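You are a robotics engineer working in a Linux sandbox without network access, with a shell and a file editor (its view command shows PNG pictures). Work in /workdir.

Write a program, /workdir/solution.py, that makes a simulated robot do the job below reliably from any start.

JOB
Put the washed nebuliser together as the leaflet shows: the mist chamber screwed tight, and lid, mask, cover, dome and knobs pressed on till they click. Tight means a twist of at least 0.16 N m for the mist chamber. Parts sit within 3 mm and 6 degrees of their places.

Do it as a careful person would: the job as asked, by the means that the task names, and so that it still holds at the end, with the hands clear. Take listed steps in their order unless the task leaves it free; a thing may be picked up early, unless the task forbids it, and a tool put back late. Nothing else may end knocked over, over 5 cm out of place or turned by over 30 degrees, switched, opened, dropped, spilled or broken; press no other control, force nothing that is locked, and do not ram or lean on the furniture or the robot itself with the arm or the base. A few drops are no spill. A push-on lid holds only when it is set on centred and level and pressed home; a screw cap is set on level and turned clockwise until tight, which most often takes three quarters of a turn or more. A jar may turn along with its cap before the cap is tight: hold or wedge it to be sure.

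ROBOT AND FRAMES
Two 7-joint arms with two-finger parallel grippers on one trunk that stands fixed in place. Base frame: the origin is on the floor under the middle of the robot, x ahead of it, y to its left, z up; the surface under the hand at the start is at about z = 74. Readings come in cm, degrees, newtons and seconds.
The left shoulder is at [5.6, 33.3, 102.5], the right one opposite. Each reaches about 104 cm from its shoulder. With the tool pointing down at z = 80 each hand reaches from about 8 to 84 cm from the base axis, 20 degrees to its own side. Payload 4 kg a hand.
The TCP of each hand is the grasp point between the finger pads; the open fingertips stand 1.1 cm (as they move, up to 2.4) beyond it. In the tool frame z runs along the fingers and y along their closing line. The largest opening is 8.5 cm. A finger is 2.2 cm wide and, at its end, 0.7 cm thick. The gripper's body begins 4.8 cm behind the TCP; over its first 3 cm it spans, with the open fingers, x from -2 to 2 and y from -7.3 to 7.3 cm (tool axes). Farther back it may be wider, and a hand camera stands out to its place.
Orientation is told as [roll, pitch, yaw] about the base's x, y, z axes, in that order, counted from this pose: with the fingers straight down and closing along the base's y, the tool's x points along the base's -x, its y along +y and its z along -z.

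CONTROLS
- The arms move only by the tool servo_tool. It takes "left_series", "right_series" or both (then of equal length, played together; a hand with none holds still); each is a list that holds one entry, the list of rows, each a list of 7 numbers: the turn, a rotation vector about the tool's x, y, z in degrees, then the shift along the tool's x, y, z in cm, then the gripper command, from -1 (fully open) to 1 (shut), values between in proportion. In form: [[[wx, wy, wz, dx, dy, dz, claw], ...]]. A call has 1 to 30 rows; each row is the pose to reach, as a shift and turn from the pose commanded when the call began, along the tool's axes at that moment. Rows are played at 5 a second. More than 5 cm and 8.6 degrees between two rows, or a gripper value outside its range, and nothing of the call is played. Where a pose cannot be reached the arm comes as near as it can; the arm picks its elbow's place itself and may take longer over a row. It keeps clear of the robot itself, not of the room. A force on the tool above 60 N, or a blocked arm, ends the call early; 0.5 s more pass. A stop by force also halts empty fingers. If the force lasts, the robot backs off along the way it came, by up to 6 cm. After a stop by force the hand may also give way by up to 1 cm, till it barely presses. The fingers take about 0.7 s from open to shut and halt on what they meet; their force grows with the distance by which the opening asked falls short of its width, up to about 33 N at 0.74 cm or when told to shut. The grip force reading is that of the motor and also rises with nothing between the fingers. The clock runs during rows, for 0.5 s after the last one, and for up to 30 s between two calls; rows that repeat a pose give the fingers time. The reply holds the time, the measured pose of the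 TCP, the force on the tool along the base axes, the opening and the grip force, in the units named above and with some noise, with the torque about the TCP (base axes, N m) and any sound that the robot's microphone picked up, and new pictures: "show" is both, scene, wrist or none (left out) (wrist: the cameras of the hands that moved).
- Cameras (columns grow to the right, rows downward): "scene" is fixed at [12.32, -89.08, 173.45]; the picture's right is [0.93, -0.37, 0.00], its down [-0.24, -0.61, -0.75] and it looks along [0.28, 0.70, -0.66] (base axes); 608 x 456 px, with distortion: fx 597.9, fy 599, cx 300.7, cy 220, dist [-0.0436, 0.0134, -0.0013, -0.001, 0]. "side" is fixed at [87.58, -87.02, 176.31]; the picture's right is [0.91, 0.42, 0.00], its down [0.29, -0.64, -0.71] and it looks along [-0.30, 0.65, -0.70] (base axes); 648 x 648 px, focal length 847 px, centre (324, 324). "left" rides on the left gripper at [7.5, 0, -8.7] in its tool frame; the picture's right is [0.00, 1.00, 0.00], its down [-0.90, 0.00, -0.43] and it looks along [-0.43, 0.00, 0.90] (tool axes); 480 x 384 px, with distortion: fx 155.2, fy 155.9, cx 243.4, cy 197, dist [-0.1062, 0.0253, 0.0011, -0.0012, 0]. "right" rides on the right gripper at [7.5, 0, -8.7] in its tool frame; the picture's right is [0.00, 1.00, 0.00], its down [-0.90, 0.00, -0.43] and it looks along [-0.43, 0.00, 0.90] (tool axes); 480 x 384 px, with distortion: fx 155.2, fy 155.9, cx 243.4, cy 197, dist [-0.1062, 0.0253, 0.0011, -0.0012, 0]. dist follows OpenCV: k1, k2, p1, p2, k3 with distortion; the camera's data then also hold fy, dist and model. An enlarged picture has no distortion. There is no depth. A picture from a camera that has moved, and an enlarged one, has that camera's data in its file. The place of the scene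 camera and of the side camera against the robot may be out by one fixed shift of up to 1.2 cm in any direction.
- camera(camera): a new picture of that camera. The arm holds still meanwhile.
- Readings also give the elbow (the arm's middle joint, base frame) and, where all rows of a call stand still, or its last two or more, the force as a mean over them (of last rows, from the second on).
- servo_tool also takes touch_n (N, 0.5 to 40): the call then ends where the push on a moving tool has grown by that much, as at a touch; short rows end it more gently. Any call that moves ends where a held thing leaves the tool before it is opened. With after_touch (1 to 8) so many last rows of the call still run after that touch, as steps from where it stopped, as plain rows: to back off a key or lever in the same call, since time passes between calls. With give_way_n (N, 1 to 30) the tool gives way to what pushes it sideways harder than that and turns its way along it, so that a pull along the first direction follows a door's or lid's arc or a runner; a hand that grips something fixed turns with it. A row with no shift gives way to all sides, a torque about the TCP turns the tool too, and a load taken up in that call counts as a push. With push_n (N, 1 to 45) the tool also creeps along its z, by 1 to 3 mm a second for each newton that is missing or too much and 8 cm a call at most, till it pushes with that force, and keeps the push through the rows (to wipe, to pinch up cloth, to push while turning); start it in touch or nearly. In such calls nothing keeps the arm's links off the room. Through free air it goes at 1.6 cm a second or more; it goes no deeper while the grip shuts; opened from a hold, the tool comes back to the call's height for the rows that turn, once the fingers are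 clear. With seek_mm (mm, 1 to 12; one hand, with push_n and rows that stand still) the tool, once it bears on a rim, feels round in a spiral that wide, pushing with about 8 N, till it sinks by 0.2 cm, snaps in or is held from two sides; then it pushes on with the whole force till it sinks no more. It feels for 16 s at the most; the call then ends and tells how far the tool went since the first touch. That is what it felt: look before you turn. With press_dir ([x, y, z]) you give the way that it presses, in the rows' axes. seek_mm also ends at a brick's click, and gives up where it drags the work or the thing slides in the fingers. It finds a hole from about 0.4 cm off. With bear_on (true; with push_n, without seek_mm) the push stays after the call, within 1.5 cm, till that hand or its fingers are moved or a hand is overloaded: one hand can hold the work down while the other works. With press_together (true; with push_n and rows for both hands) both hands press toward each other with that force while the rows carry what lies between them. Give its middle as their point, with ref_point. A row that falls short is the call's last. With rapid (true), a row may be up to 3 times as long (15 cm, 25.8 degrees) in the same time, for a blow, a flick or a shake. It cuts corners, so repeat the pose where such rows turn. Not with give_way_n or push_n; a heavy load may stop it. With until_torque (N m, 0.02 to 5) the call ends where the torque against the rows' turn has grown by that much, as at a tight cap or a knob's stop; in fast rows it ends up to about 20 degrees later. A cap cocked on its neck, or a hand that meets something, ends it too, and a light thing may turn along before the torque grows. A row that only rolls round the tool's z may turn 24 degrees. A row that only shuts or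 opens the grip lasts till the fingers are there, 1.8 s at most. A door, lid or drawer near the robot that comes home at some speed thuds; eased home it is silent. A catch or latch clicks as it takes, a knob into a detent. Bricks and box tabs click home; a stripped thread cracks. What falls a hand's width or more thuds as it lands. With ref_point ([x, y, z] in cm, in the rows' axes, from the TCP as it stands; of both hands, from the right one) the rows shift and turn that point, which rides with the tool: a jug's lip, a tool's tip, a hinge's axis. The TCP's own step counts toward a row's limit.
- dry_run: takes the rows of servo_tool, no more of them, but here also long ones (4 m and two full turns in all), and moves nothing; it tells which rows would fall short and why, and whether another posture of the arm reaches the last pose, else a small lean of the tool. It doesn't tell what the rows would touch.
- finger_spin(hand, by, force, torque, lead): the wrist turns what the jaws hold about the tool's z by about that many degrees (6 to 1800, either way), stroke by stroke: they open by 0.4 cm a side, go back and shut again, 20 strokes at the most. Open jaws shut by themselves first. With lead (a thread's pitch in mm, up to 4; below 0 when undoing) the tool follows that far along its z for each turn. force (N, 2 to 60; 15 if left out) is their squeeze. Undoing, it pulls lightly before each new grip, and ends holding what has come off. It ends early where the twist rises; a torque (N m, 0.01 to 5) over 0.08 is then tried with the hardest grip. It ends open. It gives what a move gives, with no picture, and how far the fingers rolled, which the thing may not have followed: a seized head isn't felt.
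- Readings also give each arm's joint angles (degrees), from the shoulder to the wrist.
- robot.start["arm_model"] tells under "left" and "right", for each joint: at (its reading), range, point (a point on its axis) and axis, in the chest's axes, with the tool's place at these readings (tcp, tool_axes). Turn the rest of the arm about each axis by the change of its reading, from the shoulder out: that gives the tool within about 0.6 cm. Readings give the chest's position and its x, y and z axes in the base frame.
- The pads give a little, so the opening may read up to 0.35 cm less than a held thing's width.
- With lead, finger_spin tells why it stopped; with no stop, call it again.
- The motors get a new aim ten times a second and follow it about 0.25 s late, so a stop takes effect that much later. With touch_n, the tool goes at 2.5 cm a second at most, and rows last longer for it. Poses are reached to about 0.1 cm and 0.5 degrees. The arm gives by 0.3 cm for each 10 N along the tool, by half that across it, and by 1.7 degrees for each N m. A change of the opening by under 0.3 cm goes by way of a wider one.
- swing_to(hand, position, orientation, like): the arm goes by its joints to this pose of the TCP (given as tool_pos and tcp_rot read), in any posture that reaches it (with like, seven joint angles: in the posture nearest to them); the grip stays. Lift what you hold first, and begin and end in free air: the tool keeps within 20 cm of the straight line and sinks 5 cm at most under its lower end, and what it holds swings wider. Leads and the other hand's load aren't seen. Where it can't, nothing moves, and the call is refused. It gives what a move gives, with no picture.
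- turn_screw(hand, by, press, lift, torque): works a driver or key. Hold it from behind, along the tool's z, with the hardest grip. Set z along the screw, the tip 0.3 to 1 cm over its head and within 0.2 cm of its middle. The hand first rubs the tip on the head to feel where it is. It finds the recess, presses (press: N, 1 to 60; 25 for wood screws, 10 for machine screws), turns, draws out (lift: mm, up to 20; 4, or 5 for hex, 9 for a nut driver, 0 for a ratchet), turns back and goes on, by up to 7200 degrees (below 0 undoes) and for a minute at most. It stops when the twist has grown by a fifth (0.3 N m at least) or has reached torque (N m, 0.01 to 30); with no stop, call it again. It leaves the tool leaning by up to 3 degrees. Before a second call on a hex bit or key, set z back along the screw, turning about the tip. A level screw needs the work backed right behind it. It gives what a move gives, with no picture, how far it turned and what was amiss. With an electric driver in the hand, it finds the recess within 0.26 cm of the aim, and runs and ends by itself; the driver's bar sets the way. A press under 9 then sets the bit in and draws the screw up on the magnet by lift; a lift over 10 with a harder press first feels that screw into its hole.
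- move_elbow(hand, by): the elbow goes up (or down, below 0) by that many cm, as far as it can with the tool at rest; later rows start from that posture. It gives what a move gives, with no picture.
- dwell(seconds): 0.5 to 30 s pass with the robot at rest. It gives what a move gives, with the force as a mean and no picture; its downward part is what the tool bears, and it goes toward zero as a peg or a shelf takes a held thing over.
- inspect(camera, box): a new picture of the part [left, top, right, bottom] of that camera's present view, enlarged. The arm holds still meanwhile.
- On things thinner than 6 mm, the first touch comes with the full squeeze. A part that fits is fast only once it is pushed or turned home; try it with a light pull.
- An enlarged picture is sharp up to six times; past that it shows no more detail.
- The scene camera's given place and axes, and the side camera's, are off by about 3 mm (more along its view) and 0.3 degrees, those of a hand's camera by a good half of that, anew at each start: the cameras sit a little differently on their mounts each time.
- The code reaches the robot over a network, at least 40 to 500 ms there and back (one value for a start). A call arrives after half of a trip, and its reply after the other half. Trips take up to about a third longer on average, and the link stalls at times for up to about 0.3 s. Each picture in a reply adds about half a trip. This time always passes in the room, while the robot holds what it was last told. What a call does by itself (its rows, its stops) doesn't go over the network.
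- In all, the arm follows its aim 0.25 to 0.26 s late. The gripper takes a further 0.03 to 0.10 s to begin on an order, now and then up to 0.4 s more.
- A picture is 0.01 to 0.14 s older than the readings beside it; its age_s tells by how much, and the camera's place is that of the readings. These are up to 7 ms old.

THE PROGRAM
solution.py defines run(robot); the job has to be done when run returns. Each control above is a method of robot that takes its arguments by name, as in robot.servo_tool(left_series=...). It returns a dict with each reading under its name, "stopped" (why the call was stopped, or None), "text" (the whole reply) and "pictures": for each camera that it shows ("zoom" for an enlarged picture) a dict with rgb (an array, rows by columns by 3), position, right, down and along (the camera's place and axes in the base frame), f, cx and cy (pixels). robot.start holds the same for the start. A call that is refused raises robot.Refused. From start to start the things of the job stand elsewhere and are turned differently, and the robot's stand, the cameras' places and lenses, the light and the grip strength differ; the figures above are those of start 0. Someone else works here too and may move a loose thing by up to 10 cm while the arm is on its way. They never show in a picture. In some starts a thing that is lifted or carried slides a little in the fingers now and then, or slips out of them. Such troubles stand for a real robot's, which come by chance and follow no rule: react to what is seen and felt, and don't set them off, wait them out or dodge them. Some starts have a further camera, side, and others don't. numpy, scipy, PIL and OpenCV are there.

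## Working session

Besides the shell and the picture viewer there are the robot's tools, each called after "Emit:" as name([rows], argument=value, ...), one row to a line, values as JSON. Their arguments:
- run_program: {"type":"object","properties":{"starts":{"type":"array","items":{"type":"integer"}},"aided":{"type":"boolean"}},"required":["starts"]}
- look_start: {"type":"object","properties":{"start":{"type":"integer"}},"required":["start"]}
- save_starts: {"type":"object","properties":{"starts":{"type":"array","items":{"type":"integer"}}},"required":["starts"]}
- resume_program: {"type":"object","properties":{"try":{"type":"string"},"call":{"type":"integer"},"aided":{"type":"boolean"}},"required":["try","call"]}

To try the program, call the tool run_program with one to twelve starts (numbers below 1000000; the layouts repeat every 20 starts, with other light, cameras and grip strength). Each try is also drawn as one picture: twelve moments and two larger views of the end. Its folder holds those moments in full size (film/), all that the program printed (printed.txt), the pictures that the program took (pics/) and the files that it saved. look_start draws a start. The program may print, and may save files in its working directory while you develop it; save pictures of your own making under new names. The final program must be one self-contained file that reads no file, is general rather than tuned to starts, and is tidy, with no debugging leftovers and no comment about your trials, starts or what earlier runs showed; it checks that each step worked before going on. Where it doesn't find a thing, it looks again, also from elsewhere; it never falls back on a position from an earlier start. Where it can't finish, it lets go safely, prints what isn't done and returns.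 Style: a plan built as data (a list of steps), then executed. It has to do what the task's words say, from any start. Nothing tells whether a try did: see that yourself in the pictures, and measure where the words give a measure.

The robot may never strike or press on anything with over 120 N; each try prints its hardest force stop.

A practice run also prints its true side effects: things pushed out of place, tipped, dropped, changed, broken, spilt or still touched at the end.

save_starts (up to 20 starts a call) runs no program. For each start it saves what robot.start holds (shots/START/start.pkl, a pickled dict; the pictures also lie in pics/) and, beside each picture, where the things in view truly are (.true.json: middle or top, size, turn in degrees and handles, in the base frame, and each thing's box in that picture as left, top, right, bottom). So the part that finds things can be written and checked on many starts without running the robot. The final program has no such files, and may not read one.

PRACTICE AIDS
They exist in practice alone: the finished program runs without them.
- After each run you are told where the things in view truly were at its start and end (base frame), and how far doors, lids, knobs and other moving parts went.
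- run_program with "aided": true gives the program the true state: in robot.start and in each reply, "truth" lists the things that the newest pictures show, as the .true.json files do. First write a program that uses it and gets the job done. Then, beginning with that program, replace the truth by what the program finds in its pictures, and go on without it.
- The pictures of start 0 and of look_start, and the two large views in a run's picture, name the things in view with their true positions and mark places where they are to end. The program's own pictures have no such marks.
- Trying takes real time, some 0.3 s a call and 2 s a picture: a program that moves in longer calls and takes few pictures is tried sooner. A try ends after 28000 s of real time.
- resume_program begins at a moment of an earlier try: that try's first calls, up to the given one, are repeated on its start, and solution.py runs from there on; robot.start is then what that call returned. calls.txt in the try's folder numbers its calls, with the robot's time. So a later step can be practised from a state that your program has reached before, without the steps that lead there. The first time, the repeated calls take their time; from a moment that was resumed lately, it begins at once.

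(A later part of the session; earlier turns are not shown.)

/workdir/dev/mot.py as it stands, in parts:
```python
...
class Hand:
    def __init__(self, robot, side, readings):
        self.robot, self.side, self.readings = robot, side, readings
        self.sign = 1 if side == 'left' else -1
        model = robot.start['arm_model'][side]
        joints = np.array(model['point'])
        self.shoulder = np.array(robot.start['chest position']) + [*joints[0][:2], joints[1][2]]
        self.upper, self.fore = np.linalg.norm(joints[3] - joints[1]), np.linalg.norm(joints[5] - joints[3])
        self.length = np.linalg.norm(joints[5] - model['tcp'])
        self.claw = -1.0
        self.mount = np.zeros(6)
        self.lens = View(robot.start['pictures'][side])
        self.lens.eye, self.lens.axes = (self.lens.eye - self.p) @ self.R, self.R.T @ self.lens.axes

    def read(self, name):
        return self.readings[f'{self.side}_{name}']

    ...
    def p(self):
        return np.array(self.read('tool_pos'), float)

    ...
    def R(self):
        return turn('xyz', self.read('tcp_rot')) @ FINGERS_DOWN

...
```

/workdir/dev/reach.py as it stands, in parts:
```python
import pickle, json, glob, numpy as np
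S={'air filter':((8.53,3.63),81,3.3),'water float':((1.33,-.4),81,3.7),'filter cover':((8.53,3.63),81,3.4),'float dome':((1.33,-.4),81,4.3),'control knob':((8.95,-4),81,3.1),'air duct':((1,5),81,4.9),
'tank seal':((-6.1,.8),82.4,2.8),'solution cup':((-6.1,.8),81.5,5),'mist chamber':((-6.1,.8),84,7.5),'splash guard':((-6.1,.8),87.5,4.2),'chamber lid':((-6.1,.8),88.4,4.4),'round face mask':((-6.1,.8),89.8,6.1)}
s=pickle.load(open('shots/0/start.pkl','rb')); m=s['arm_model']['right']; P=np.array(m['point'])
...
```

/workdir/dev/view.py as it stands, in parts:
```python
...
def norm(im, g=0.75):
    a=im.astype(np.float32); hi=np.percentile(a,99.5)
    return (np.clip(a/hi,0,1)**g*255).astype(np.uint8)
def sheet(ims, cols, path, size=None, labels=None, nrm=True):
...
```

View /workdir/v/b.png

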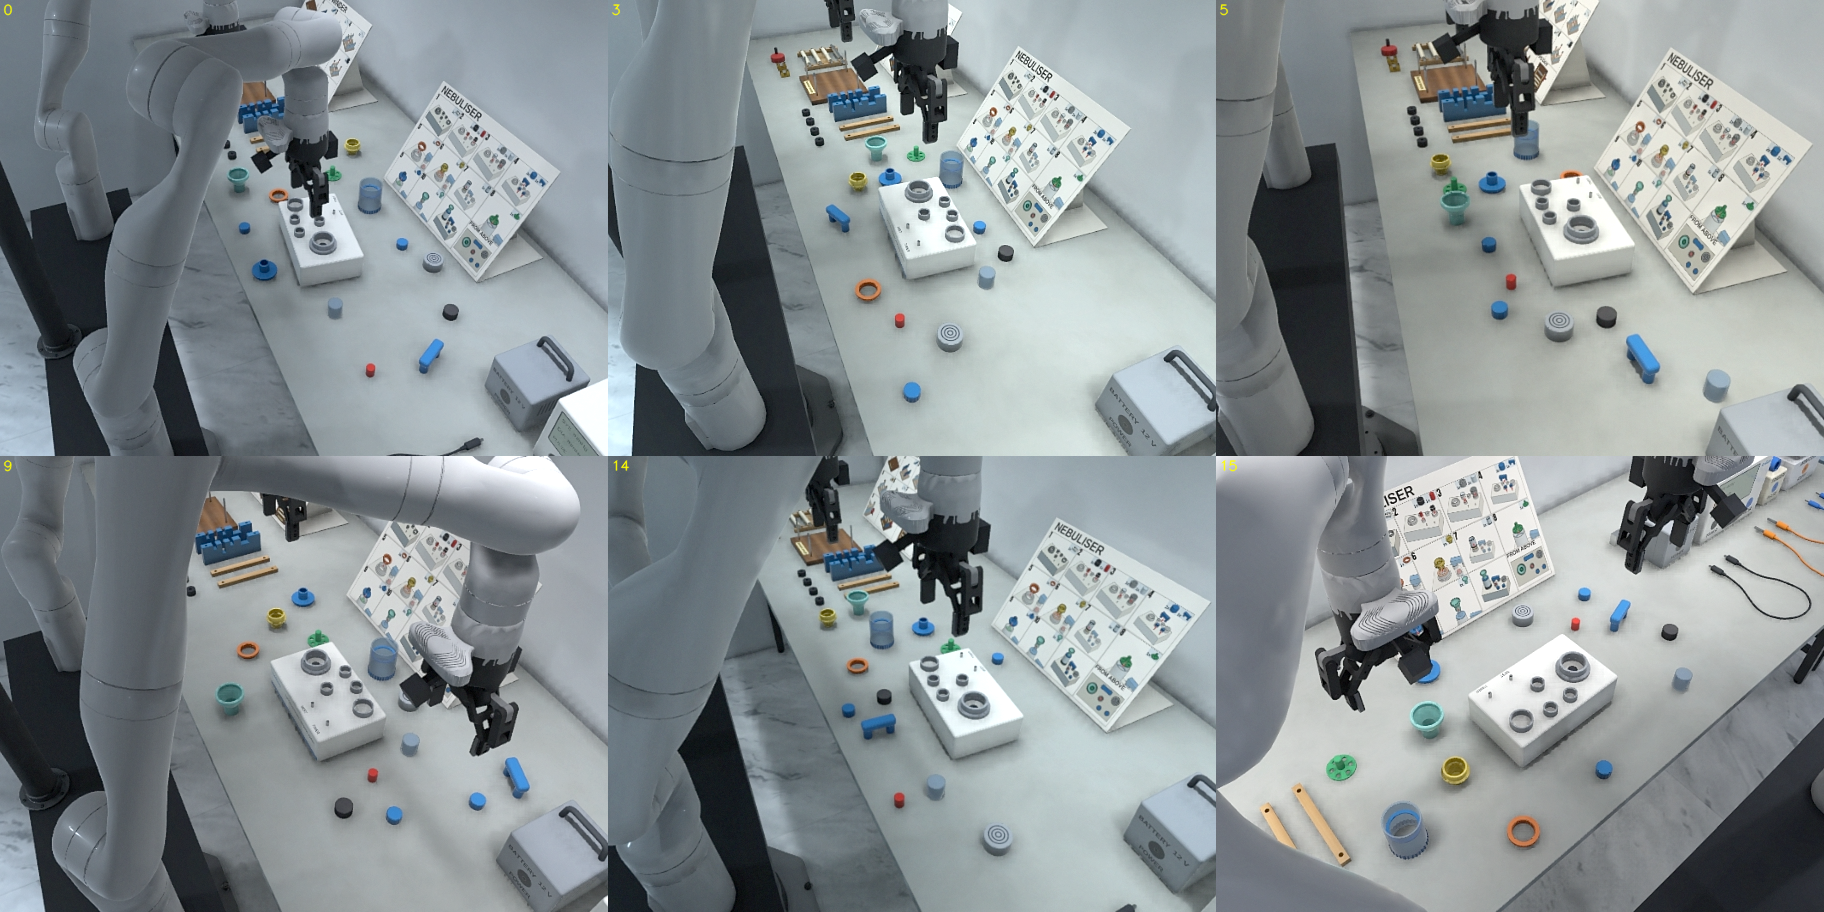

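```bash
mkdir -p /workdir/src; cd /workdir/src
cat > a_head.py <<'E'
"""Puts the washed nebuliser together as its leaflet shows. Units: cm, degrees, newtons."""
import math
from dataclasses import dataclass

import cv2
import numpy as np
from scipy.spatial.transform import Rotation

TABLE = 74.0
UP = np.array([0.0, 0.0, 1.0])
FINGERS_DOWN = np.diag([-1.0, 1.0, -1.0])


def turn(axis, degrees):
    return Rotation.from_euler(axis, degrees, degrees=True).as_matrix()


def spin(vector):
    return Rotation.from_rotvec(vector, degrees=True).as_matrix()


def spin_of(R):
    return Rotation.from_matrix(R).as_rotvec(degrees=True)


def normed(v):
    return v / np.maximum(np.linalg.norm(v, axis=-1, keepdims=True), 1e-9)


def wrap(degrees):
    return (degrees + 180) % 360 - 180


def heading(v):
    return math.degrees(math.atan2(v[1], v[0]))


def apart(a, b):
    """Distance between two points as seen from above."""
    return math.hypot(a[0] - b[0], a[1] - b[1])


def lattice(*axes):
    return np.stack(np.meshgrid(*axes, indexing='ij'), -1).reshape(-1, len(axes)).astype(float)


@dataclass(frozen=True, eq=False)
class Pose:
    p: np.ndarray
    R: np.ndarray

    def __matmul__(self, other):
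        return Pose(self.p + self.R @ other.p, self.R @ other.R)

    def inverse(self):
        return Pose(-self.p @ self.R, self.R.T)

    def out(self, points):
        return np.asarray(points, float) @ self.R.T + self.p

    def into(self, points):
        return (np.asarray(points, float) - self.p) @ self.R

    def shifted(self, by):
        return Pose(self.p + by, self.R)

    def at_height(self, z):
        return Pose(np.array([self.p[0], self.p[1], z]), self.R)

    def tilt(self):
        return math.degrees(math.acos(np.clip(self.R[2, 2], -1, 1)))


def placed(x, y, z, yaw=0.0):
    return Pose(np.array([x, y, z], float), turn('z', yaw))

E
cat > b_shapes.py <<'E'

# ---------------------------------------------------------------- shapes

class Turned:
    """A solid turned round an upright axis at `at`, given by its outline of (radius, height)."""

    def __init__(self, outline, at=(0, 0, 0)):
        self.outline, self.at = outline, np.array(at, float)
        self.sides = list(zip(outline, outline[1:]))

    def edges(self, eye, spacing):
        eye = eye - self.at
        for r, z in dict.fromkeys(self.outline):
            if r > 0:
                a = np.linspace(0, 2 * np.pi, max(12, int(2 * np.pi * r / spacing)), endpoint=False)
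                yield (np.stack([r * np.cos(a), r * np.sin(a), z + 0 * a], 1) + self.at,
                       np.stack([-np.sin(a), np.cos(a), 0 * a], 1))
        for (r0, z0), (r1, z1) in self.sides:
            if z1 - z0 > 0.4:
                cos = (r0 + (r1 - r0) / (z1 - z0) * (eye[2] - z0)) / max(math.hypot(*eye[:2]), 1e-6)
                for side in (-1, 1) if abs(cos) < 0.95 else ():
                    out = turn('z', heading(eye) + side * math.degrees(math.acos(cos)))[:, 0]
                    yield line(self.at + r0 * out + z0 * UP, self.at + r1 * out + z1 * UP, spacing)

    def hides(self, points, rays):
        (x, y, z), (dx, dy, dz) = (points - self.at).T, rays.T
        hit = np.zeros(len(points), bool)
        with np.errstate(all='ignore'):
            for (r0, z0), (r1, z1) in self.sides:
                if z0 == z1:
                    t = (z0 - z) / dz
                    r = np.hypot(x + t * dx, y + t * dy)
                    hit |= (t > 0.03) & ((r - r0) * (r - r1) < 0)
                    continue
                slope = (r1 - r0) / (z1 - z0)
                r = r0 + slope * (z - z0)
                a, b = dx * dx + dy * dy - (slope * dz) ** 2, x * dx + y * dy - slope * dz * r
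                root = np.sqrt(b * b - a * (x * x + y * y - r * r))
                for t in ((-b - root) / a, (-b + root) / a):
                    hit |= (t > 0.03) & ((z + t * dz - z0) * (z + t * dz - z1) < 0)
        return hit

    def distance(self, points):
        d = points - self.at
        radii, heights = np.array(self.outline).T
        r, best = np.hypot(d[:, 0], d[:, 1]), np.inf
        for (r0, z0), (r1, z1) in self.sides:
            if z1 > z0:
                best = np.minimum(best, box_distance(np.stack([r - max(r0, r1), abs(d[:, 2] - (z0 + z1) / 2) - (z1 - z0) / 2], 1)))
        return best

    def skin(self):
        a = np.radians(np.arange(0, 360, 15))
        return np.vstack([np.stack([r * np.cos(a), r * np.sin(a), z + 0 * a], 1) for r, z in self.outline]) + self.at


class Block:
    """A box with rounded edges."""

    def __init__(self, low, high, rounding=0.0):
        low, high = np.array(low, float), np.array(high, float)
        self.at, self.half, self.rounding = (low + high) / 2, abs(high - low) / 2, rounding

    def edges(self, eye, spacing):
        core = self.half - self.rounding
        for along in np.eye(3):
            u, v = np.roll(along, 1), np.roll(along, 2)
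            for a, b in ((u, v), (u, -v), (-u, v), (-u, -v)):
                middle = self.at + (a + b) * core
                sight = (middle - eye) * (1 - along)
                sine = self.rounding / max(np.linalg.norm(sight), 1)
                for side in (-1, 1):
                    out = side * np.cross(along, normed(sight)) * math.sqrt(1 - sine ** 2) - sine * normed(sight)
                    if out @ a > 0 and out @ b > 0:
                        on = middle + self.rounding * out
                        yield line(on - along * core, on + along * core, spacing)

    def hides(self, points, rays):
        half = self.half - 0.3 * self.rounding
        with np.errstate(all='ignore'):
            t0, t1 = (self.at - half - points) / rays, (self.at + half - points) / rays
        enter, leave = np.minimum(t0, t1).max(1), np.maximum(t0, t1).min(1)
        return leave > np.maximum(enter, 0) + 0.03 + self.rounding

    def distance(self, points):
        return box_distance(abs(points - self.at) - self.half)

    def skin(self):
        return self.at + lattice(*(np.linspace(-h, h, 2 + int(h * 1.5)) for h in self.half))


def box_distance(beyond):
    return np.linalg.norm(np.maximum(beyond, 0), axis=1) + np.minimum(beyond.max(1), 0)


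def line(a, b, spacing):
    n = max(2, int(np.linalg.norm(b - a) / spacing))
    return a + (np.arange(n)[:, None] + 0.5) / n * (b - a), np.tile(normed(b - a), (n, 1))


def rod(radius, height, at=(0, 0, 0)):
    return Turned([(0, 0), (radius, 0), (radius, height), (0, height)], at)


def well(inner, outer, height, at):
    return Turned([(outer, 0), (outer, height), (inner, height), (inner, 0)], at)


def cap(inner, outer, depth, height):
    return Turned([(0, depth), (inner, depth), (inner, 0), (outer, 0), (outer, height), (0, height)])


class Kind:
    """What a thing looks like and where the fingers take it.

    tint: log ratios of red and of blue to green, against the table; shade: the range of its log brightness.
    grip: the width between the fingers, and how high their tips stand over the thing's foot.
    """

    def __init__(self, name, pieces, tint=(0, 0), shade=(-2.2, 0.6), grip=(0, 0), round=True):
        self.name, self.pieces, self.tint, self.shade, self.round = name, pieces, np.array(tint), shade, round
        self.width, self.tips = grip
        self.skin = np.vstack([piece.skin() for piece in pieces])
        self.height = self.skin[:, 2].max()
        self.radius = np.hypot(*self.skin.T[:2]).max()
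        self.size = np.linalg.norm(self.skin - UP * self.height / 2, axis=1).max()


@dataclass(eq=False)
class Body:
    kind: Kind
    pose: Pose
    score: float = 0.0

    @property
    def middle(self):
        return self.pose.out(UP * self.kind.height / 2)

    def skin(self):
        return self.pose.out(self.kind.skin)

    def hides(self, points, eye):
        points = self.pose.into(points)
        rays = normed(self.pose.into(eye) - points)
        return np.any([piece.hides(points, rays) for piece in self.kind.pieces], 0)

    def distance(self, points):
        points = self.pose.into(points)
        return np.min([piece.distance(points) for piece in self.kind.pieces], 0)

    def edges(self, eye, spacing, others=()):
        """Points on the edges that the eye sees, and the edges' directions there."""
        found = [edge for piece in self.kind.pieces for edge in piece.edges(self.pose.into(eye), spacing)]
        points = self.pose.out(np.vstack([edge[0] for edge in found]))
        along = np.vstack([edge[1] for edge in found]) @ self.pose.R.T
        seen = ~np.any([body.hides(points, eye) for body in (self, *others)], 0)
        return points[seen], along[seen]

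    def outline(self, eye):
        """Points that the eye sees within the body's outline, and points just outside it."""
        sight = normed(self.middle - eye)
        u = normed(np.cross(sight, [1.0, 0.1, 0.0]))
        steps = np.linspace(-1, 1, 29) * (self.kind.size + 0.6)
        points = self.middle + lattice(steps, steps) @ np.array([u, np.cross(sight, u)])
        within = self.hides(points + normed(points - eye) * self.kind.size, eye)
        near = cv2.dilate(within.reshape(29, 29).astype(np.uint8), np.ones((5, 5), np.uint8)).ravel() > 0
        return points[within], points[near & ~within]

E
cat > c_things.py <<'E'

# ---------------------------------------------------------------- the nebuliser

DECK = 7.0
TANK, FLOAT_WELL, FILTER_WELL = (-6.11, 0.79, DECK), (1.33, -0.39, DECK), (8.53, 3.63, DECK)
DUCT_WELLS = (-1.30, 5.02, DECK), (3.31, 5.03, DECK)
SHAFTS = (3.74, -4.60, DECK), (8.95, -3.98, DECK)
BLUE = (-0.98, 0.52)

UNIT = Kind('unit', [
    Turned([(3.1, 0), (3.1, 0.73), (2.56, 0.73), (2.56, 2.08), (2.1, 2.08), (2.1, 0), (0.9, 0), (0, 0)], TANK),
    well(0.96, 1.275, 1.27, FLOAT_WELL), well(1.66, 1.97, 1.28, FILTER_WELL),
    *(well(0.94, 1.255, 1.27, at) for at in DUCT_WELLS), *(rod(0.295, 1.15, at) for at in SHAFTS)], round=False)
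HOUSING = Kind('housing', [Block((-11.5, -7.25, 0), (11.5, 7.25, DECK), 0.5)], round=False)
NECK = Kind('tank neck', [Turned(UNIT.pieces[0].outline)], (-0.05, 0.1), (-1.6, -0.1))

FILTER = Kind('air filter', [rod(1.6, 2.0)], (0.03, 0.07), (-2.2, -0.6), (3.2, 1.3))
FLOAT = Kind('water float', [rod(0.9, 2.4)], (1.45, -0.12), grip=(1.8, 1.45))
COVER = Kind('filter cover', [cap(2.02, 2.3, 2.2, 2.5)], (-0.02, 0.07), (-0.9, 0.6), (4.6, 1.0))
DOME = Kind('float dome', [cap(1.32, 1.6, 3.1, 3.4)], (-0.12, 0.14), (-0.9, 0.5), (3.2, 1.7))
KNOB = Kind('control knob', [cap(0.33, 1.35, 1.3, 1.8)], BLUE, grip=(2.7, 0.5))
DUCT = Kind('air duct', [Block((-3.4, -1.1, 2.4), (3.4, 1.1, 4.0), 0.35),
                         rod(0.9, 2.4, (-2.3, 0, 0)), rod(0.9, 2.4, (2.3, 0, 0))], BLUE, grip=(2.2, 2.3), round=False)
SEAL = Kind('tank seal', [Turned([(1.68, 0), (2.03, 0), (2.03, 0.8), (2.5, 0.8), (2.5, 1.3), (1.68, 1.3), (1.68, 0)])],
            (0.66, -0.58), grip=(5.0, 0.5))
CUP = Kind('solution cup', [Turned([(0, 0), (1.27, 0), (1.27, 0.3), (1.63, 1.4), (1.63, 2.2), (2.35, 2.2), (2.35, 2.5),
                                    (2.0, 2.5), (2.0, 3.7), (1.7, 3.7), (1.7, 2.5), (1.0, 0.3), (0, 0.3)])],
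           (0.13, -0.79), grip=(4.0, 2.7))
CHAMBER = Kind('mist chamber', [Turned([(2.62, 0), (2.95, 0), (2.9, 1.1), (2.9, 7.5), (2.62, 7.5), (2.62, 5.05),
                                        (2.15, 5.05), (2.15, 4.8), (2.62, 4.8), (2.62, 0)])],
               (-0.24, 0.2), (-1.3, 0.3), (5.8, 4.8))
GUARD = Kind('splash guard', [Turned([(0, 0), (2.5, 0), (2.5, 0.3), (0.7, 0.3), (0.7, 3.2), (0, 3.2)])],
             (-0.95, -0.42), grip=(1.4, 1.8))
LID = Kind('chamber lid', [Turned([(0.9, 0), (2.58, 0), (2.58, 0.8), (2.9, 0.8), (2.9, 1.4), (1.2, 1.4), (1.2, 3.4),
                                   (0.9, 3.4), (0.9, 0)])], BLUE, grip=(2.4, 1.7))
MASK = Kind('face mask', [Turned([(1.22, 0), (1.52, 0), (1.52, 2.5), (2.8, 4.55), (2.9, 4.55), (2.9, 5.4), (2.6, 5.4),
                                  (2.6, 4.55), (1.22, 2.5), (1.22, 0)])], (-0.52, -0.02), grip=(5.8, 4.0))

E
cat > d_vision.py <<'E'

# ---------------------------------------------------------------- seeing

class View:
    """A picture with its camera; `mount` is the measured error of the camera's given place."""

    def __init__(self, picture, mount=np.zeros(6)):
        self.picture = picture
        self.f = np.array([picture['f'], picture.get('fy', picture['f'])], float)
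        self.centre = np.array([picture['cx'], picture['cy']], float)
        self.size = np.array(picture['rgb'].shape[1::-1], float)
        axes = np.array([picture['right'], picture['down'], picture['along']], float).T
        self.given = Pose(np.array(picture['position'], float), Rotation.from_matrix(axes).as_matrix())
        self.remount(mount)
        rgb = picture['rgb'].astype(np.float32)
        self.tone = cv2.GaussianBlur(np.log(rgb + 12), (0, 0), 0.9)
        colour = np.log(cv2.GaussianBlur(rgb, (0, 0), 1.0) + 4)
        colour = np.dstack([colour[..., 0] - colour[..., 1], colour[..., 2] - colour[..., 1], colour.mean(2)])
        self.colour = colour - table_colour(colour)
        dx, dy = (cv2.Sobel(self.tone, cv2.CV_32F, i, 1 - i, scale=1 / 8) for i in (1, 0))
        xx, yy, xy = (dx * dx).sum(2), (dy * dy).sum(2), (dx * dy).sum(2)
        self.grain = np.dstack([xx - yy, 2 * xy]) / (xx + yy + 0.03 ** 2)[..., None]

    def remount(self, mount):
        self.camera = self.given @ Pose(mount[:3], spin(mount[3:]))
        self.eye = self.camera.p

    def project(self, points):
        d = self.camera.into(points)
        xy = d[..., :2] / np.maximum(d[..., 2:], 1e-3)
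        if self.picture.get('dist') is not None:
            k1, k2 = self.picture['dist'][:2]
            r2 = (xy * xy).sum(-1, keepdims=True)
            xy = xy * (1 + r2 * (k1 + r2 * k2))
        return xy * self.f + self.centre

    def on_level(self, pixel, z):
        ray = self.camera.R @ np.append((pixel - self.centre) / self.f, 1)
        return self.eye + ray * (z - self.eye[2]) / ray[2]

    def scale(self, point):
        """Pixels to the centimetre at a point."""
        return self.f[0] / max(self.camera.into(point)[2], 1)

    def shows(self, points, margin=3):
        pixels = self.project(points)
        return np.all((pixels > margin) & (pixels < self.size - margin), -1)

    def across(self, points, along):
        """Pixels of edge points, and the directions across the edges there."""
        pixels = self.project(points)
        t = normed(self.project(points + 0.01 * along) - pixels)
        return pixels, np.stack([-t[:, 1], t[:, 0]], 1)

    def likeness(self, kind):
        """For each pixel, from 0 to 1, how like the kind's colour it is."""
        off = np.linalg.norm(self.colour[..., :2] - kind.tint, axis=2) / (0.025 + 0.4 * np.linalg.norm(kind.tint))
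        low, high = kind.shade
        beyond = np.maximum(np.maximum(low - self.colour[..., 2], self.colour[..., 2] - high), 0) / 0.15
        return np.exp(-off ** 4 / 2 - beyond ** 2 / 2).astype(np.float32)

    def nearest_edges(self, pixels, across, reach):
        """How far across from each pixel the likeliest edge lies, and how strong it is."""
        s = np.arange(-reach - 1.5, reach + 1.6, 0.5)
        probe = pixels[:, None] + s[None, :, None] * across[:, None]
        beside = (across[:, ::-1] * [1, -1])[:, None]
        tone = sum(sample(self.tone, probe + k * beside) for k in (-2, 0, 2)) / 3
        step, s = np.linalg.norm(tone[:, 4:] - tone[:, :-4], axis=2), s[2:-2]
        peak = (step[:, 1:-1] >= step[:, :-2]) & (step[:, 1:-1] > step[:, 2:])
        merit = peak * np.sqrt(step[:, 1:-1]) * np.exp(-0.7 * (s[1:-1] / reach) ** 2)
        i, j = np.arange(len(pixels)), merit.argmax(1) + 1
        a, b, c = step[i, j - 1], step[i, j], step[i, j + 1]
        offset = s[j] + np.clip(0.25 * (a - c) / np.minimum(a - 2 * b + c, -1e-9), -0.5, 0.5)
        return offset, b * (merit.max(1) > 0)


def sample(image, pixels):
    pixels = (pixels - 0.5).astype(np.float32)
    return cv2.remap(image, pixels[..., 0], pixels[..., 1], cv2.INTER_LINEAR)


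def table_colour(colour):
    """The commonest light grey of a picture, which is the table's or the unit's."""
    pixels = colour[::4, ::4].reshape(-1, 3)
    pixels = pixels[np.abs(pixels[:, :2]).max(1) < 0.22]
    if len(pixels) < 50:
        return np.array([0, 0, np.median(colour[..., 2])], np.float32)
    return np.median(pixels[pixels[:, 2] >= np.percentile(pixels[:, 2], 45)], 0)


def agreement(view, body, shifts, others=(), grain=None):
    """For each shift of the body, from -1 to 1, how well the picture has edges where the body has."""
    points, along = body.edges(view.eye, body.kind.size / 12, others)
    seen = view.shows(points)
    if seen.sum() < 10:
        return np.zeros(len(shifts))
    _, n = view.across(points[seen], along[seen])
    found = sample(view.grain if grain is None else grain, view.project(points[seen] + shifts[:, None]))
    return (found * np.stack([n[:, 0] ** 2 - n[:, 1] ** 2, 2 * n[:, 0] * n[:, 1]], 1)).sum(2).mean(1)


def filling(view, body, shifts, likeness):
    """For each shift of the body, from -1 to 1, how well its colour fills its outline and ends there."""
    within, around = (sample(likeness, view.project(points + shifts[:, None])).mean(1) for points in body.outline(view.eye))
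    return within - around


def slide(view, body, span, others=(), likeness=None, axes=np.eye(3)[:2]):
    """Shifts the body along two axes, by up to `span`, to where the picture agrees best."""
    steps = np.linspace(-span, span, 15)
    shifts = lattice(steps, steps) @ axes
    grain = cv2.GaussianBlur(view.grain, (0, 0), max(0.5, span / 14 * view.scale(body.middle)))
    merit = agreement(view, body, shifts, others, grain)
    if likeness is not None:
        merit = merit + filling(view, body, shifts, likeness)
    body.pose, body.score = body.pose.shifted(shifts[merit.argmax()]), merit.max()
    return body


def fit(views, body, freedom, others=(), reaches=(0.3, 0.15, 0.08), frame=None, mount=None):
    """Moves the body till its edges lie on those of the pictures; body.score becomes the share of them found.

    freedom: how far it may be expected to shift along and turn about the axes of `frame`.
    With `mount`, the error of the camera's mount is fitted as well, and returned.
    """
    frame = frame or Pose(body.middle, np.eye(3))
    first = frame.inverse() @ body.pose
    spread = np.concatenate([freedom, np.zeros(6) if mount is None else [0.2] * 6])
    free, x = np.flatnonzero(spread), np.zeros(12)

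    def apply(x):
        body.pose = frame @ Pose(x[:3], spin(x[3:6])) @ first
        for view in views if mount is not None else ():
            view.remount(mount + x[6:])

    def misses(x):
        apply(x)
        return np.concatenate([((view.project(body.pose.out(points)) - pixels) * across).sum(1)
                               for view, points, pixels, across in marks])

    for reach in reaches:
        marks, weights, pixel = [], [], 0
        for view in views:
            points, along = body.edges(view.eye, 0.12, others)
            scale, seen = view.scale(body.middle), view.shows(points, 5)
            if seen.sum() >= 15:
                pixels, across = view.across(points[seen], along[seen])
                offset, strength = view.nearest_edges(pixels, across, max(reach * scale, 2.0))
                marks.append((view, body.pose.into(points[seen]), pixels + offset[:, None] * across, across / scale))
                weights.append(np.clip((strength - 0.025) / 0.1, 0, 1))
                pixel = max(pixel, 1 / scale)
        if not marks:
            body.score = 0.0
            return mount
        weights = np.concatenate(weights)
        for _ in range(3):
            miss = misses(x)
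            slopes = np.stack([(misses(x + 0.01 * np.eye(12)[i]) - miss) / 0.01 for i in free], 1)
            w = weights / (1 + (miss / max(reach / 3, pixel / 2)) ** 2) / 0.08 ** 2
            x[free] -= np.linalg.solve(slopes.T * w @ slopes + np.diag(spread[free] ** -2.0),
                                       slopes.T @ (w * miss) + x[free] / spread[free] ** 2)
        body.score = float(np.mean(np.minimum(2 * weights, 1) * (abs(misses(x)) < 0.04 + 0.7 * pixel)))
    return None if mount is None else mount + x[6:]


def sightings(view, kind, rests, level=TABLE, most=4):
    """The likeliest bodies of a kind in a picture, each lying on the level in one of the ways `rests`."""
    likeness = view.likeness(kind)
    radius = 0.55 * kind.size * view.scale(view.on_level(view.size / 2, level))
    blobs = cv2.GaussianBlur(likeness, (0, 0), radius)
    blobs = blobs - 0.8 * cv2.blur(likeness, (int(7 * radius) | 1,) * 2)
    found = []
    for _ in range(most):
        _, best, _, pixel = cv2.minMaxLoc(blobs)
        if best < 0.1:
            break
        cv2.circle(blobs, pixel, int(2.2 * radius), 0.0, -1)
        tries = []
        for rest in rests:
            body = Body(kind, rest.shifted(level * UP))
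            body.pose = body.pose.shifted(view.on_level(np.array(pixel) + 0.5, body.middle[2]) - body.middle)
            tries.append(slide(view, body, 0.55 * kind.size, likeness=likeness))
        body = max(tries, key=lambda body: body.score)
        lying = not kind.round or 5 < body.pose.tilt() < 175
        fit([view], body, [0.5, 0.5, 0, 0, 0, 10 * lying])
        body.score *= max(filling(view, body, np.zeros((1, 3)), likeness)[0], 0) * view.shows(body.skin()).mean()
        found.append(body)
    return sorted(found, key=lambda body: -body.score)


def standing(kind):
    return [placed(0, 0, 0, yaw) for yaw in range(0, 1 if kind.round else 180, 15)]

E
cd /workdir; cat > dev/lib.py <<'E'
import glob,pickle,sys,time
sys.path.insert(0,'/workdir/dev')
for f in sorted(glob.glob('/workdir/src/[a-y]_*.py')): exec(compile(open(f).read(),f,'exec'))
from view import sheet,norm
NAMES={'air filter':FILTER,'water float':FLOAT,'filter cover':COVER,'float dome':DOME,'control knob':KNOB,'air duct':DUCT,'tank seal':SEAL,'solution cup':CUP,'mist chamber':CHAMBER,'splash guard':GUARD,'chamber lid':LID,'round face mask':MASK}
def draw(view,bodies,others=(),im=None,col=(255,0,0),spacing=0.2):
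    im=norm(view.picture['rgb']).copy() if im is None else im
    for b in bodies:
        P,_=b.edges(view.eye,spacing,[o for o in others if o is not b])
        for u in view.project(P[view.shows(P)]): im[int(u[1]),int(u[0])]=col
    return im
E
cat > /tmp/a.py <<'E'
exec(open('dev/lib.py').read())
import collections
good=collections.defaultdict(list); bad=collections.defaultdict(list); crops=[]
t0=time.time()
for f in sorted(glob.glob('runs/01[01]_start*/geo.pkl')):
    d=pickle.load(open(f,'rb')); V=[View(p) for s,p,_,_ in d['survey']]
    for n,k in NAMES.items():
        T=[t['centre'] for t in d['truth'] if t['name']==n]; best=[0]*len(T); worst=(0,None,None)
        for v in V:
            for b in sightings(v,k,standing(k)):
                ds=[apart(b.pose.p,c) for c in T]
                if ds and min(ds)<1.2: best[int(np.argmin(ds))]=max(best[int(np.argmin(ds))],b.score)
                elif b.score>worst[0]: worst=(b.score,b,v)
        good[n]+=best; bad[n].append(worst[0])
        if worst[0]>0.2: 
            _,b,v=worst; crops.append((cv2.getRectSubPix(draw(v,[b]),(100,100),tuple(map(float,v.project(b.middle)))),f'{f[14:16]} {n.split()[-1]} {b.score:.2f}'))
print((time.time()-t0)/16)
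for n in NAMES: print(n,'\n  good',np.round(good[n],2).tolist(),'\n  bad ',np.round(bad[n],2).tolist())
sheet([c[0] for c in crops],12,'v/a.png',size=(150,150),labels=[c[1] for c in crops],nrm=False)
E
python /tmp/a.py
```

```text
20.840253934264183
air filter 
  good [0.8, 0.69, 0.81, 0.74, 0.54, 0.82, 0.78, 0.78, 0.77, 0.72, 0.65, 0.78, 0.74, 0.57, 0.78, 0.62] 
  bad  [0.21, 0.19, 0.2, 0.21, 0.1, 0.14, 0.16, 0.15, 0.13, 0.1, 0.11, 0.14, 0.19, 0.16, 0.12, 0.16]
water float 
  good [0.61, 0.54, 0.51, 0.63, 0.46, 0.63, 0.78, 0.63, 0.54, 0.7, 0.72, 0.61, 0.75, 0.33, 0.62, 0.5] 
  bad  [0.0, 0.1, 0.0, 0.08, 0.0, 0.0, 0.15, 0.05, 0.17, 0.19, 0.1, 0.05, 0.16, 0.16, 0.14, 0.16]
filter cover 
  good [0.53, 0.5, 0.48, 0.38, 0.48, 0.45, 0.56, 0.57, 0.57, 0.52, 0.41, 0.48, 0.41, 0.4, 0.41, 0.38] 
  bad  [0.13, 0.26, 0.11, 0.12, 0.2, 0.33, 0.19, 0.14, 0.19, 0.34, 0.12, 0.19, 0.14, 0.18, 0.18, 0.18]
float dome 
  good [0.82, 0.76, 0.87, 0.74, 0.82, 0.82, 0.85, 0.63, 0.74, 0.78, 0.73, 0.62, 0.76, 0.55, 0.69, 0.79] 
  bad  [0.14, 0.15, 0.13, 0.16, 0.22, 0.14, 0.22, 0.14, 0.17, 0.15, 0.16, 0.19, 0.27, 0.18, 0.21, 0.13]
control knob 
  good [0.76, 0.71, 0.75, 0.7, 0.75, 0.73, 0.75, 0.67, 0.68, 0.58, 0.79, 0.76, 0.73, 0.74, 0.87, 0.85, 0.74, 0.79, 0.72, 0.75, 0.71, 0.75, 0.67, 0.69, 0.73, 0.75, 0.57, 0.67, 0.79, 0.01, 0.69, 0.58] 
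  bad  [0.28, 0.29, 0.25, 0.28, 0.29, 0.25, 0.36, 0.29, 0.28, 0.26, 0.27, 0.24, 0.26, 0.24, 0.31, 0.26]
air duct 
  good [0.45, 0.72, 0.53, 0.42, 0.46, 0.55, 0.54, 0.51, 0.69, 0.44, 0.37, 0.54, 0.39, 0.37, 0.76, 0.4] 
  bad  [0.19, 0.39, 0.23, 0.4, 0.26, 0.18, 0.38, 0.22, 0.36, 0.4, 0.2, 0.21, 0.47, 0.45, 0.28, 0.4]
tank seal 
  good [0.79, 0.81, 0.82, 0.74, 0.59, 0.81, 0.74, 0.69, 0.82, 0.76, 0.81, 0.75, 0.83, 0.73, 0.76, 0.62] 
  bad  [0.01, 0.04, 0.01, 0.05, 0.13, 0.02, 0.04, 0.01, 0.04, 0.08, 0.09, 0.09, 0.08, 0.09, 0.15, 0.08]
solution cup 
  good [0.77, 0.69, 0.64, 0.64, 0.81, 0.69, 0.71, 0.67, 0.65, 0.72, 0.76, 0.75, 0.66, 0.57, 0.73, 0.66] 
  bad  [0.0, 0.15, 0.0, 0.0, 0.13, 0.0, 0.14, 0.0, 0.02, 0.08, 0.15, 0.0, 0.16, 0.12, 0.18, 0.14]
mist chamber 
  good [0.46, 0.31, 0.46, 0.25, 0.34, 0.49, 0.42, 0.27, 0.35, 0.22, 0.51, 0.31, 0.38, 0.04, 0.25, 0.45] 
  bad  [0.07, 0.04, 0.09, 0.07, 0.07, 0.07, 0.05, 0.06, 0.05, 0.03, 0.08, 0.07, 0.02, 0.04, 0.08, 0.02]
splash guard 
  good [0.77, 0.66, 0.66, 0.78, 0.71, 0.78, 0.67, 0.64, 0.67, 0.76, 0.61, 0.69, 0.8, 0.7, 0.74, 0.64] 
  bad  [0.07, 0.16, 0.03, 0.1, 0.1, 0.08, 0.12, 0.12, 0.06, 0.1, 0.14, 0.19, 0.12, 0.12, 0.19, 0.03]
chamber lid 
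  good [0.82, 0.67, 0.71, 0.78, 0.73, 0.79, 0.74, 0.72, 0.76, 0.68, 0.76, 0.65, 0.76, 0.6, 0.78, 0.66] 
  bad  [0.11, 0.09, 0.14, 0.1, 0.1, 0.11, 0.09, 0.1, 0.09, 0.09, 0.11, 0.08, 0.1, 0.08, 0.13, 0.09]
round face mask 
  good [0.58, 0.53, 0.4, 0.54, 0.45, 0.53, 0.52, 0.34, 0.63, 0.46, 0.46, 0.53, 0.51, 0.44, 0.46, 0.54] 
  bad  [0.07, 0.04, 0.02, 0.03, 0.05, 0.04, 0.04, 0.03, 0.04, 0.05, 0.05, 0.04, 0.02, 0.03, 0.03, 0.06]
```

View /workdir/v/a.png

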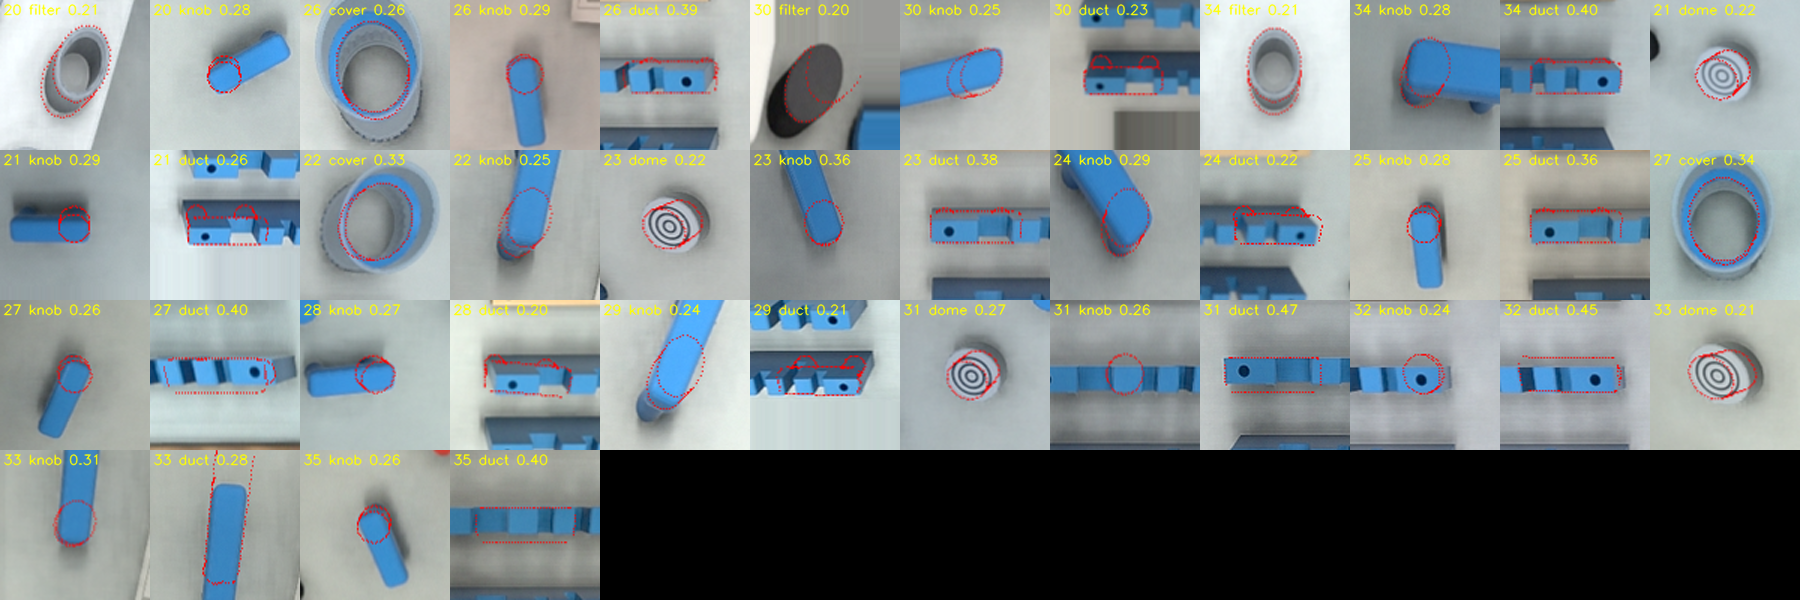

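```bash
cd /workdir; cat > /tmp/a.py <<'E'
exec(open('dev/lib.py').read())
import collections
ims=[]; S=collections.defaultdict(list)
for f in sorted(glob.glob('runs/01[01]_start*/geo.pkl')):
    d=pickle.load(open(f,'rb')); V=[View(p) for s,p,_,_ in d['survey']]
    for n,k in NAMES.items():
        for t in d['truth']:
            if t['name']==n:
                b=Body(k,placed(*t['centre'][:2],74,t['yaw'])); vs=[v for v in V if v.shows(b.skin(),8).all()]
                if not vs: print('unseen',f,n,t['centre']); continue
                v=min(vs,key=lambda v:apart(v.eye,b.middle)); slide(v,b,.5); fit([v],b,[.5,.5,0,0,0,3])
                S[n].append(sample(v.colour,v.project(b.outline(v.eye)[0])[None])[0])
                if k in (CHAMBER,MASK,COVER,DUCT) and f[14:16] in('20','26','30','34','22','33'):
                    u=tuple(map(float,v.project(b.middle)))
                    ims+=[cv2.getRectSubPix(draw(v,[b]),(110,110),u),cv2.getRectSubPix(np.dstack([(v.likeness(k)*255).astype(np.uint8)]*3),(110,110),u)]
    for v in V:
        P=np.array([[x,y,77.] for x in range(52,64) for y in range(58,64)])
        if v.shows(P).all() and 0:
            pass
    v=V[6]; c=v.colour[v.colour[...,0]<-.5]; print(f[14:16],'comb',np.round(np.median(c,0),2),end='; ')
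im=np.full((800,900,3),255,np.uint8)
for i,(n,s) in enumerate(S.items()):
    s=np.vstack(s); col=[int(c) for c in cv2.applyColorMap(np.array([[i*21]],np.uint8),cv2.COLORMAP_HSV)[0,0]*.8]
    for a in s[::3]: cv2.circle(im,(int(400+a[0]*300),int(300-a[1]*400)),1,col,-1)
    m=np.median(s,0); cv2.putText(im,n,(int(400+m[0]*300),int(300-m[1]*400)),0,.5,(0,0,0),1)
    print(n,np.round(np.percentile(s,[10,30,50,70,90],0).T,2).tolist())
sheet([im],1,'v/b.png',nrm=False)
sheet(ims,8,'v/a.png',size=(200,200),nrm=False)
E
python /tmp/a.py
```

```text
20 comb [-0.55 -0.02 -0.64]; 26 comb [-0.85  0.49 -0.59]; 30 comb [-0.69  0.41 -0.52]; 34 comb [-0.69  0.41 -0.34]; 21 comb [-0.71  0.42 -0.53]; 22 comb [-0.75 -0.03 -0.56]; 23 comb [-0.72  0.41 -0.42]; 24 comb [-0.71  0.42 -0.52]; 25 comb [-0.73  0.42 -0.42]; 27 comb [-0.78  0.42 -0.38]; 28 comb [-0.72  0.43 -0.51]; 29 comb [-0.7   0.41 -0.51]; 31 comb [-0.72  0.42 -0.37]; 32 comb [-0.76  0.42 -0.44]; 33 comb [-0.87  0.52 -0.54]; 35 comb [-0.74  0.42 -0.38]; air filter [[-0.01, 0.01, 0.02, 0.03, 0.04], [0.02, 0.04, 0.06, 0.07, 0.08], [-1.39, -1.09, -0.97, -0.91, -0.8]]
water float [[0.37, 0.71, 1.13, 1.39, 1.47], [-0.13, -0.1, -0.06, -0.03, -0.01], [-0.98, -0.83, -0.75, -0.68, -0.49]]
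filter cover [[-0.04, -0.04, -0.03, -0.02, -0.02], [0.03, 0.07, 0.08, 0.08, 0.09], [-0.56, -0.35, -0.22, -0.1, -0.01]]
float dome [[-0.13, -0.12, -0.11, -0.09, -0.05], [0.05, 0.1, 0.13, 0.14, 0.14], [-0.51, -0.29, -0.19, -0.15, -0.09]]
control knob [[-1.02, -0.97, -0.9, -0.62, -0.27], [0.26, 0.44, 0.51, 0.52, 0.53], [-0.8, -0.66, -0.58, -0.51, -0.43]]
air duct [[-1.0, -0.95, -0.89, -0.75, -0.35], [0.33, 0.48, 0.51, 0.52, 0.53], [-0.8, -0.63, -0.56, -0.5, -0.42]]
tank seal [[0.41, 0.55, 0.63, 0.66, 0.68], [-0.63, -0.58, -0.52, -0.4, -0.24], [-0.85, -0.59, -0.46, -0.38, -0.28]]
solution cup [[0.12, 0.14, 0.15, 0.17, 0.19], [-1.22, -1.03, -0.91, -0.79, -0.57], [-1.04, -0.77, -0.57, -0.32, -0.06]]
mist chamber [[-0.68, -0.19, -0.12, -0.09, -0.05], [0.08, 0.11, 0.13, 0.23, 0.45], [-0.81, -0.66, -0.57, -0.47, -0.28]]
splash guard [[-1.03, -0.97, -0.89, -0.72, -0.41], [-0.45, -0.43, -0.4, -0.35, -0.22], [-0.99, -0.81, -0.72, -0.65, -0.54]]
chamber lid [[-1.07, -1.01, -0.98, -0.84, -0.45], [0.39, 0.51, 0.53, 0.54, 0.55], [-1.09, -0.74, -0.65, -0.59, -0.51]]
round face mask [[-0.55, -0.52, -0.48, -0.4, -0.29], [-0.03, -0.02, -0.01, -0.01, -0.0], [-0.89, -0.66, -0.53, -0.23, 0.01]]
```

View /workdir/v/a.png

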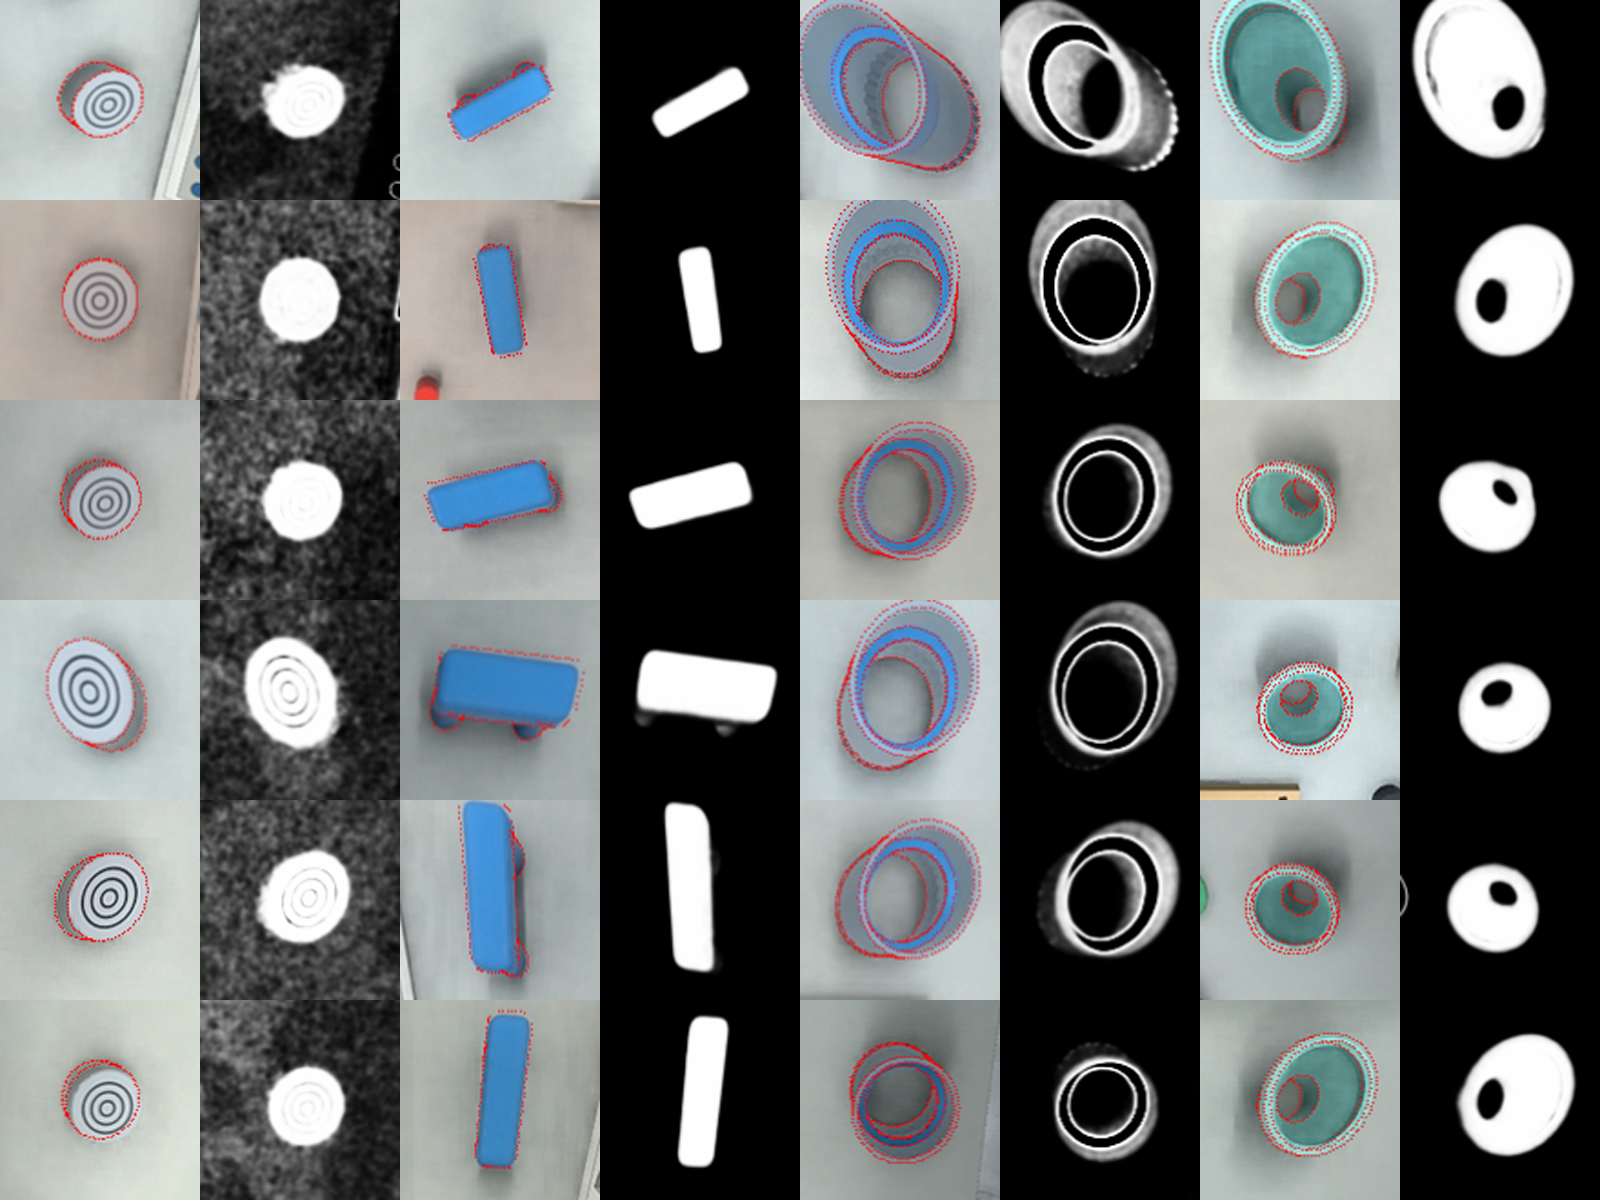

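```bash
cd /workdir; cat > /tmp/a.py <<'E'
exec(open('dev/lib.py').read())
o=pickle.load(open('dev/profiles.pkl','rb'))
print(type(o), list(o)[:5] if isinstance(o,dict) else len(o))
from scipy.optimize import minimize
data=[]
for f in sorted(glob.glob('runs/01[01]_start*/geo.pkl')):
    d=pickle.load(open(f,'rb')); t=[t for t in d['truth'] if t['name']=='air duct'][0]
    for s,p,_,_ in d['survey']+d['unit']:
        v=View(p); b=Body(DUCT,placed(*t['centre'][:2],74,t['yaw']))
        if v.shows(b.skin(),8).all(): slide(v,b,.5); data.append((v,b.pose))
print(len(data))
for L,W,top,rr in ((3.4,1.1,4,.35),(3.4,1.1,4,.5),(3.4,1.1,4,.6),(3.4,1.1,4,.7),(3.35,1.05,4,.5),(3.3,1.05,4,.5),(3.3,1.0,4,.4)):
    K=Kind('d',[Block((-L,-W,2.4),(L,W,top),rr)]); sc=[];offs=[]
    for v,p in data:
        b=Body(K,p); fit([v],b,[.5,.5,0,0,0,5]); sc.append(b.score)
        P,T=b.edges(v.eye,.1); u,n=v.across(P,T); off,g=v.nearest_edges(u,n,3); sg=np.sign(((u-v.project(b.pose.out([0,0,3.2])))*n).sum(1))
        lx=abs(T@b.pose.R[:,0])>.9; offs.append([np.median((off*sg)[lx])/v.scale(b.middle),np.median((off*sg)[~lx])/v.scale(b.middle)])
    print(L,W,top,rr,np.mean(sc).round(3),np.mean(offs,0).round(3))
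sheet([o['air duct',k]['rgb'] for k in ('own','side','under')]+[o['mist chamber',k]['rgb'] for k in ('own','side','under')]+[o['solution cup',k]['rgb'] for k in ('own','side','under')]+[o['chamber lid',k]['rgb'] for k in ('own','side','under')],3,'v/a.png')
E
python /tmp/a.py
```

```text
<class 'dict'> [('mist chamber', 'own'), ('mist chamber', 'side'), ('mist chamber', 'under'), ('chamber lid', 'own'), ('chamber lid', 'side')]
27
3.4 1.1 4 0.35 0.651 [-0.062 -0.086]
3.4 1.1 4 0.5 0.777 [-0.032 -0.091]
3.4 1.1 4 0.6 0.835 [-0.018 -0.064]
3.4 1.1 4 0.7 0.848 [-0.012 -0.034]
3.35 1.05 4 0.5 0.874 [-0.002 -0.036]
3.3 1.05 4 0.5 0.883 [-0.003  0.005]
3.3 1.0 4 0.4 0.882 [ 0.016 -0.01 ]
```

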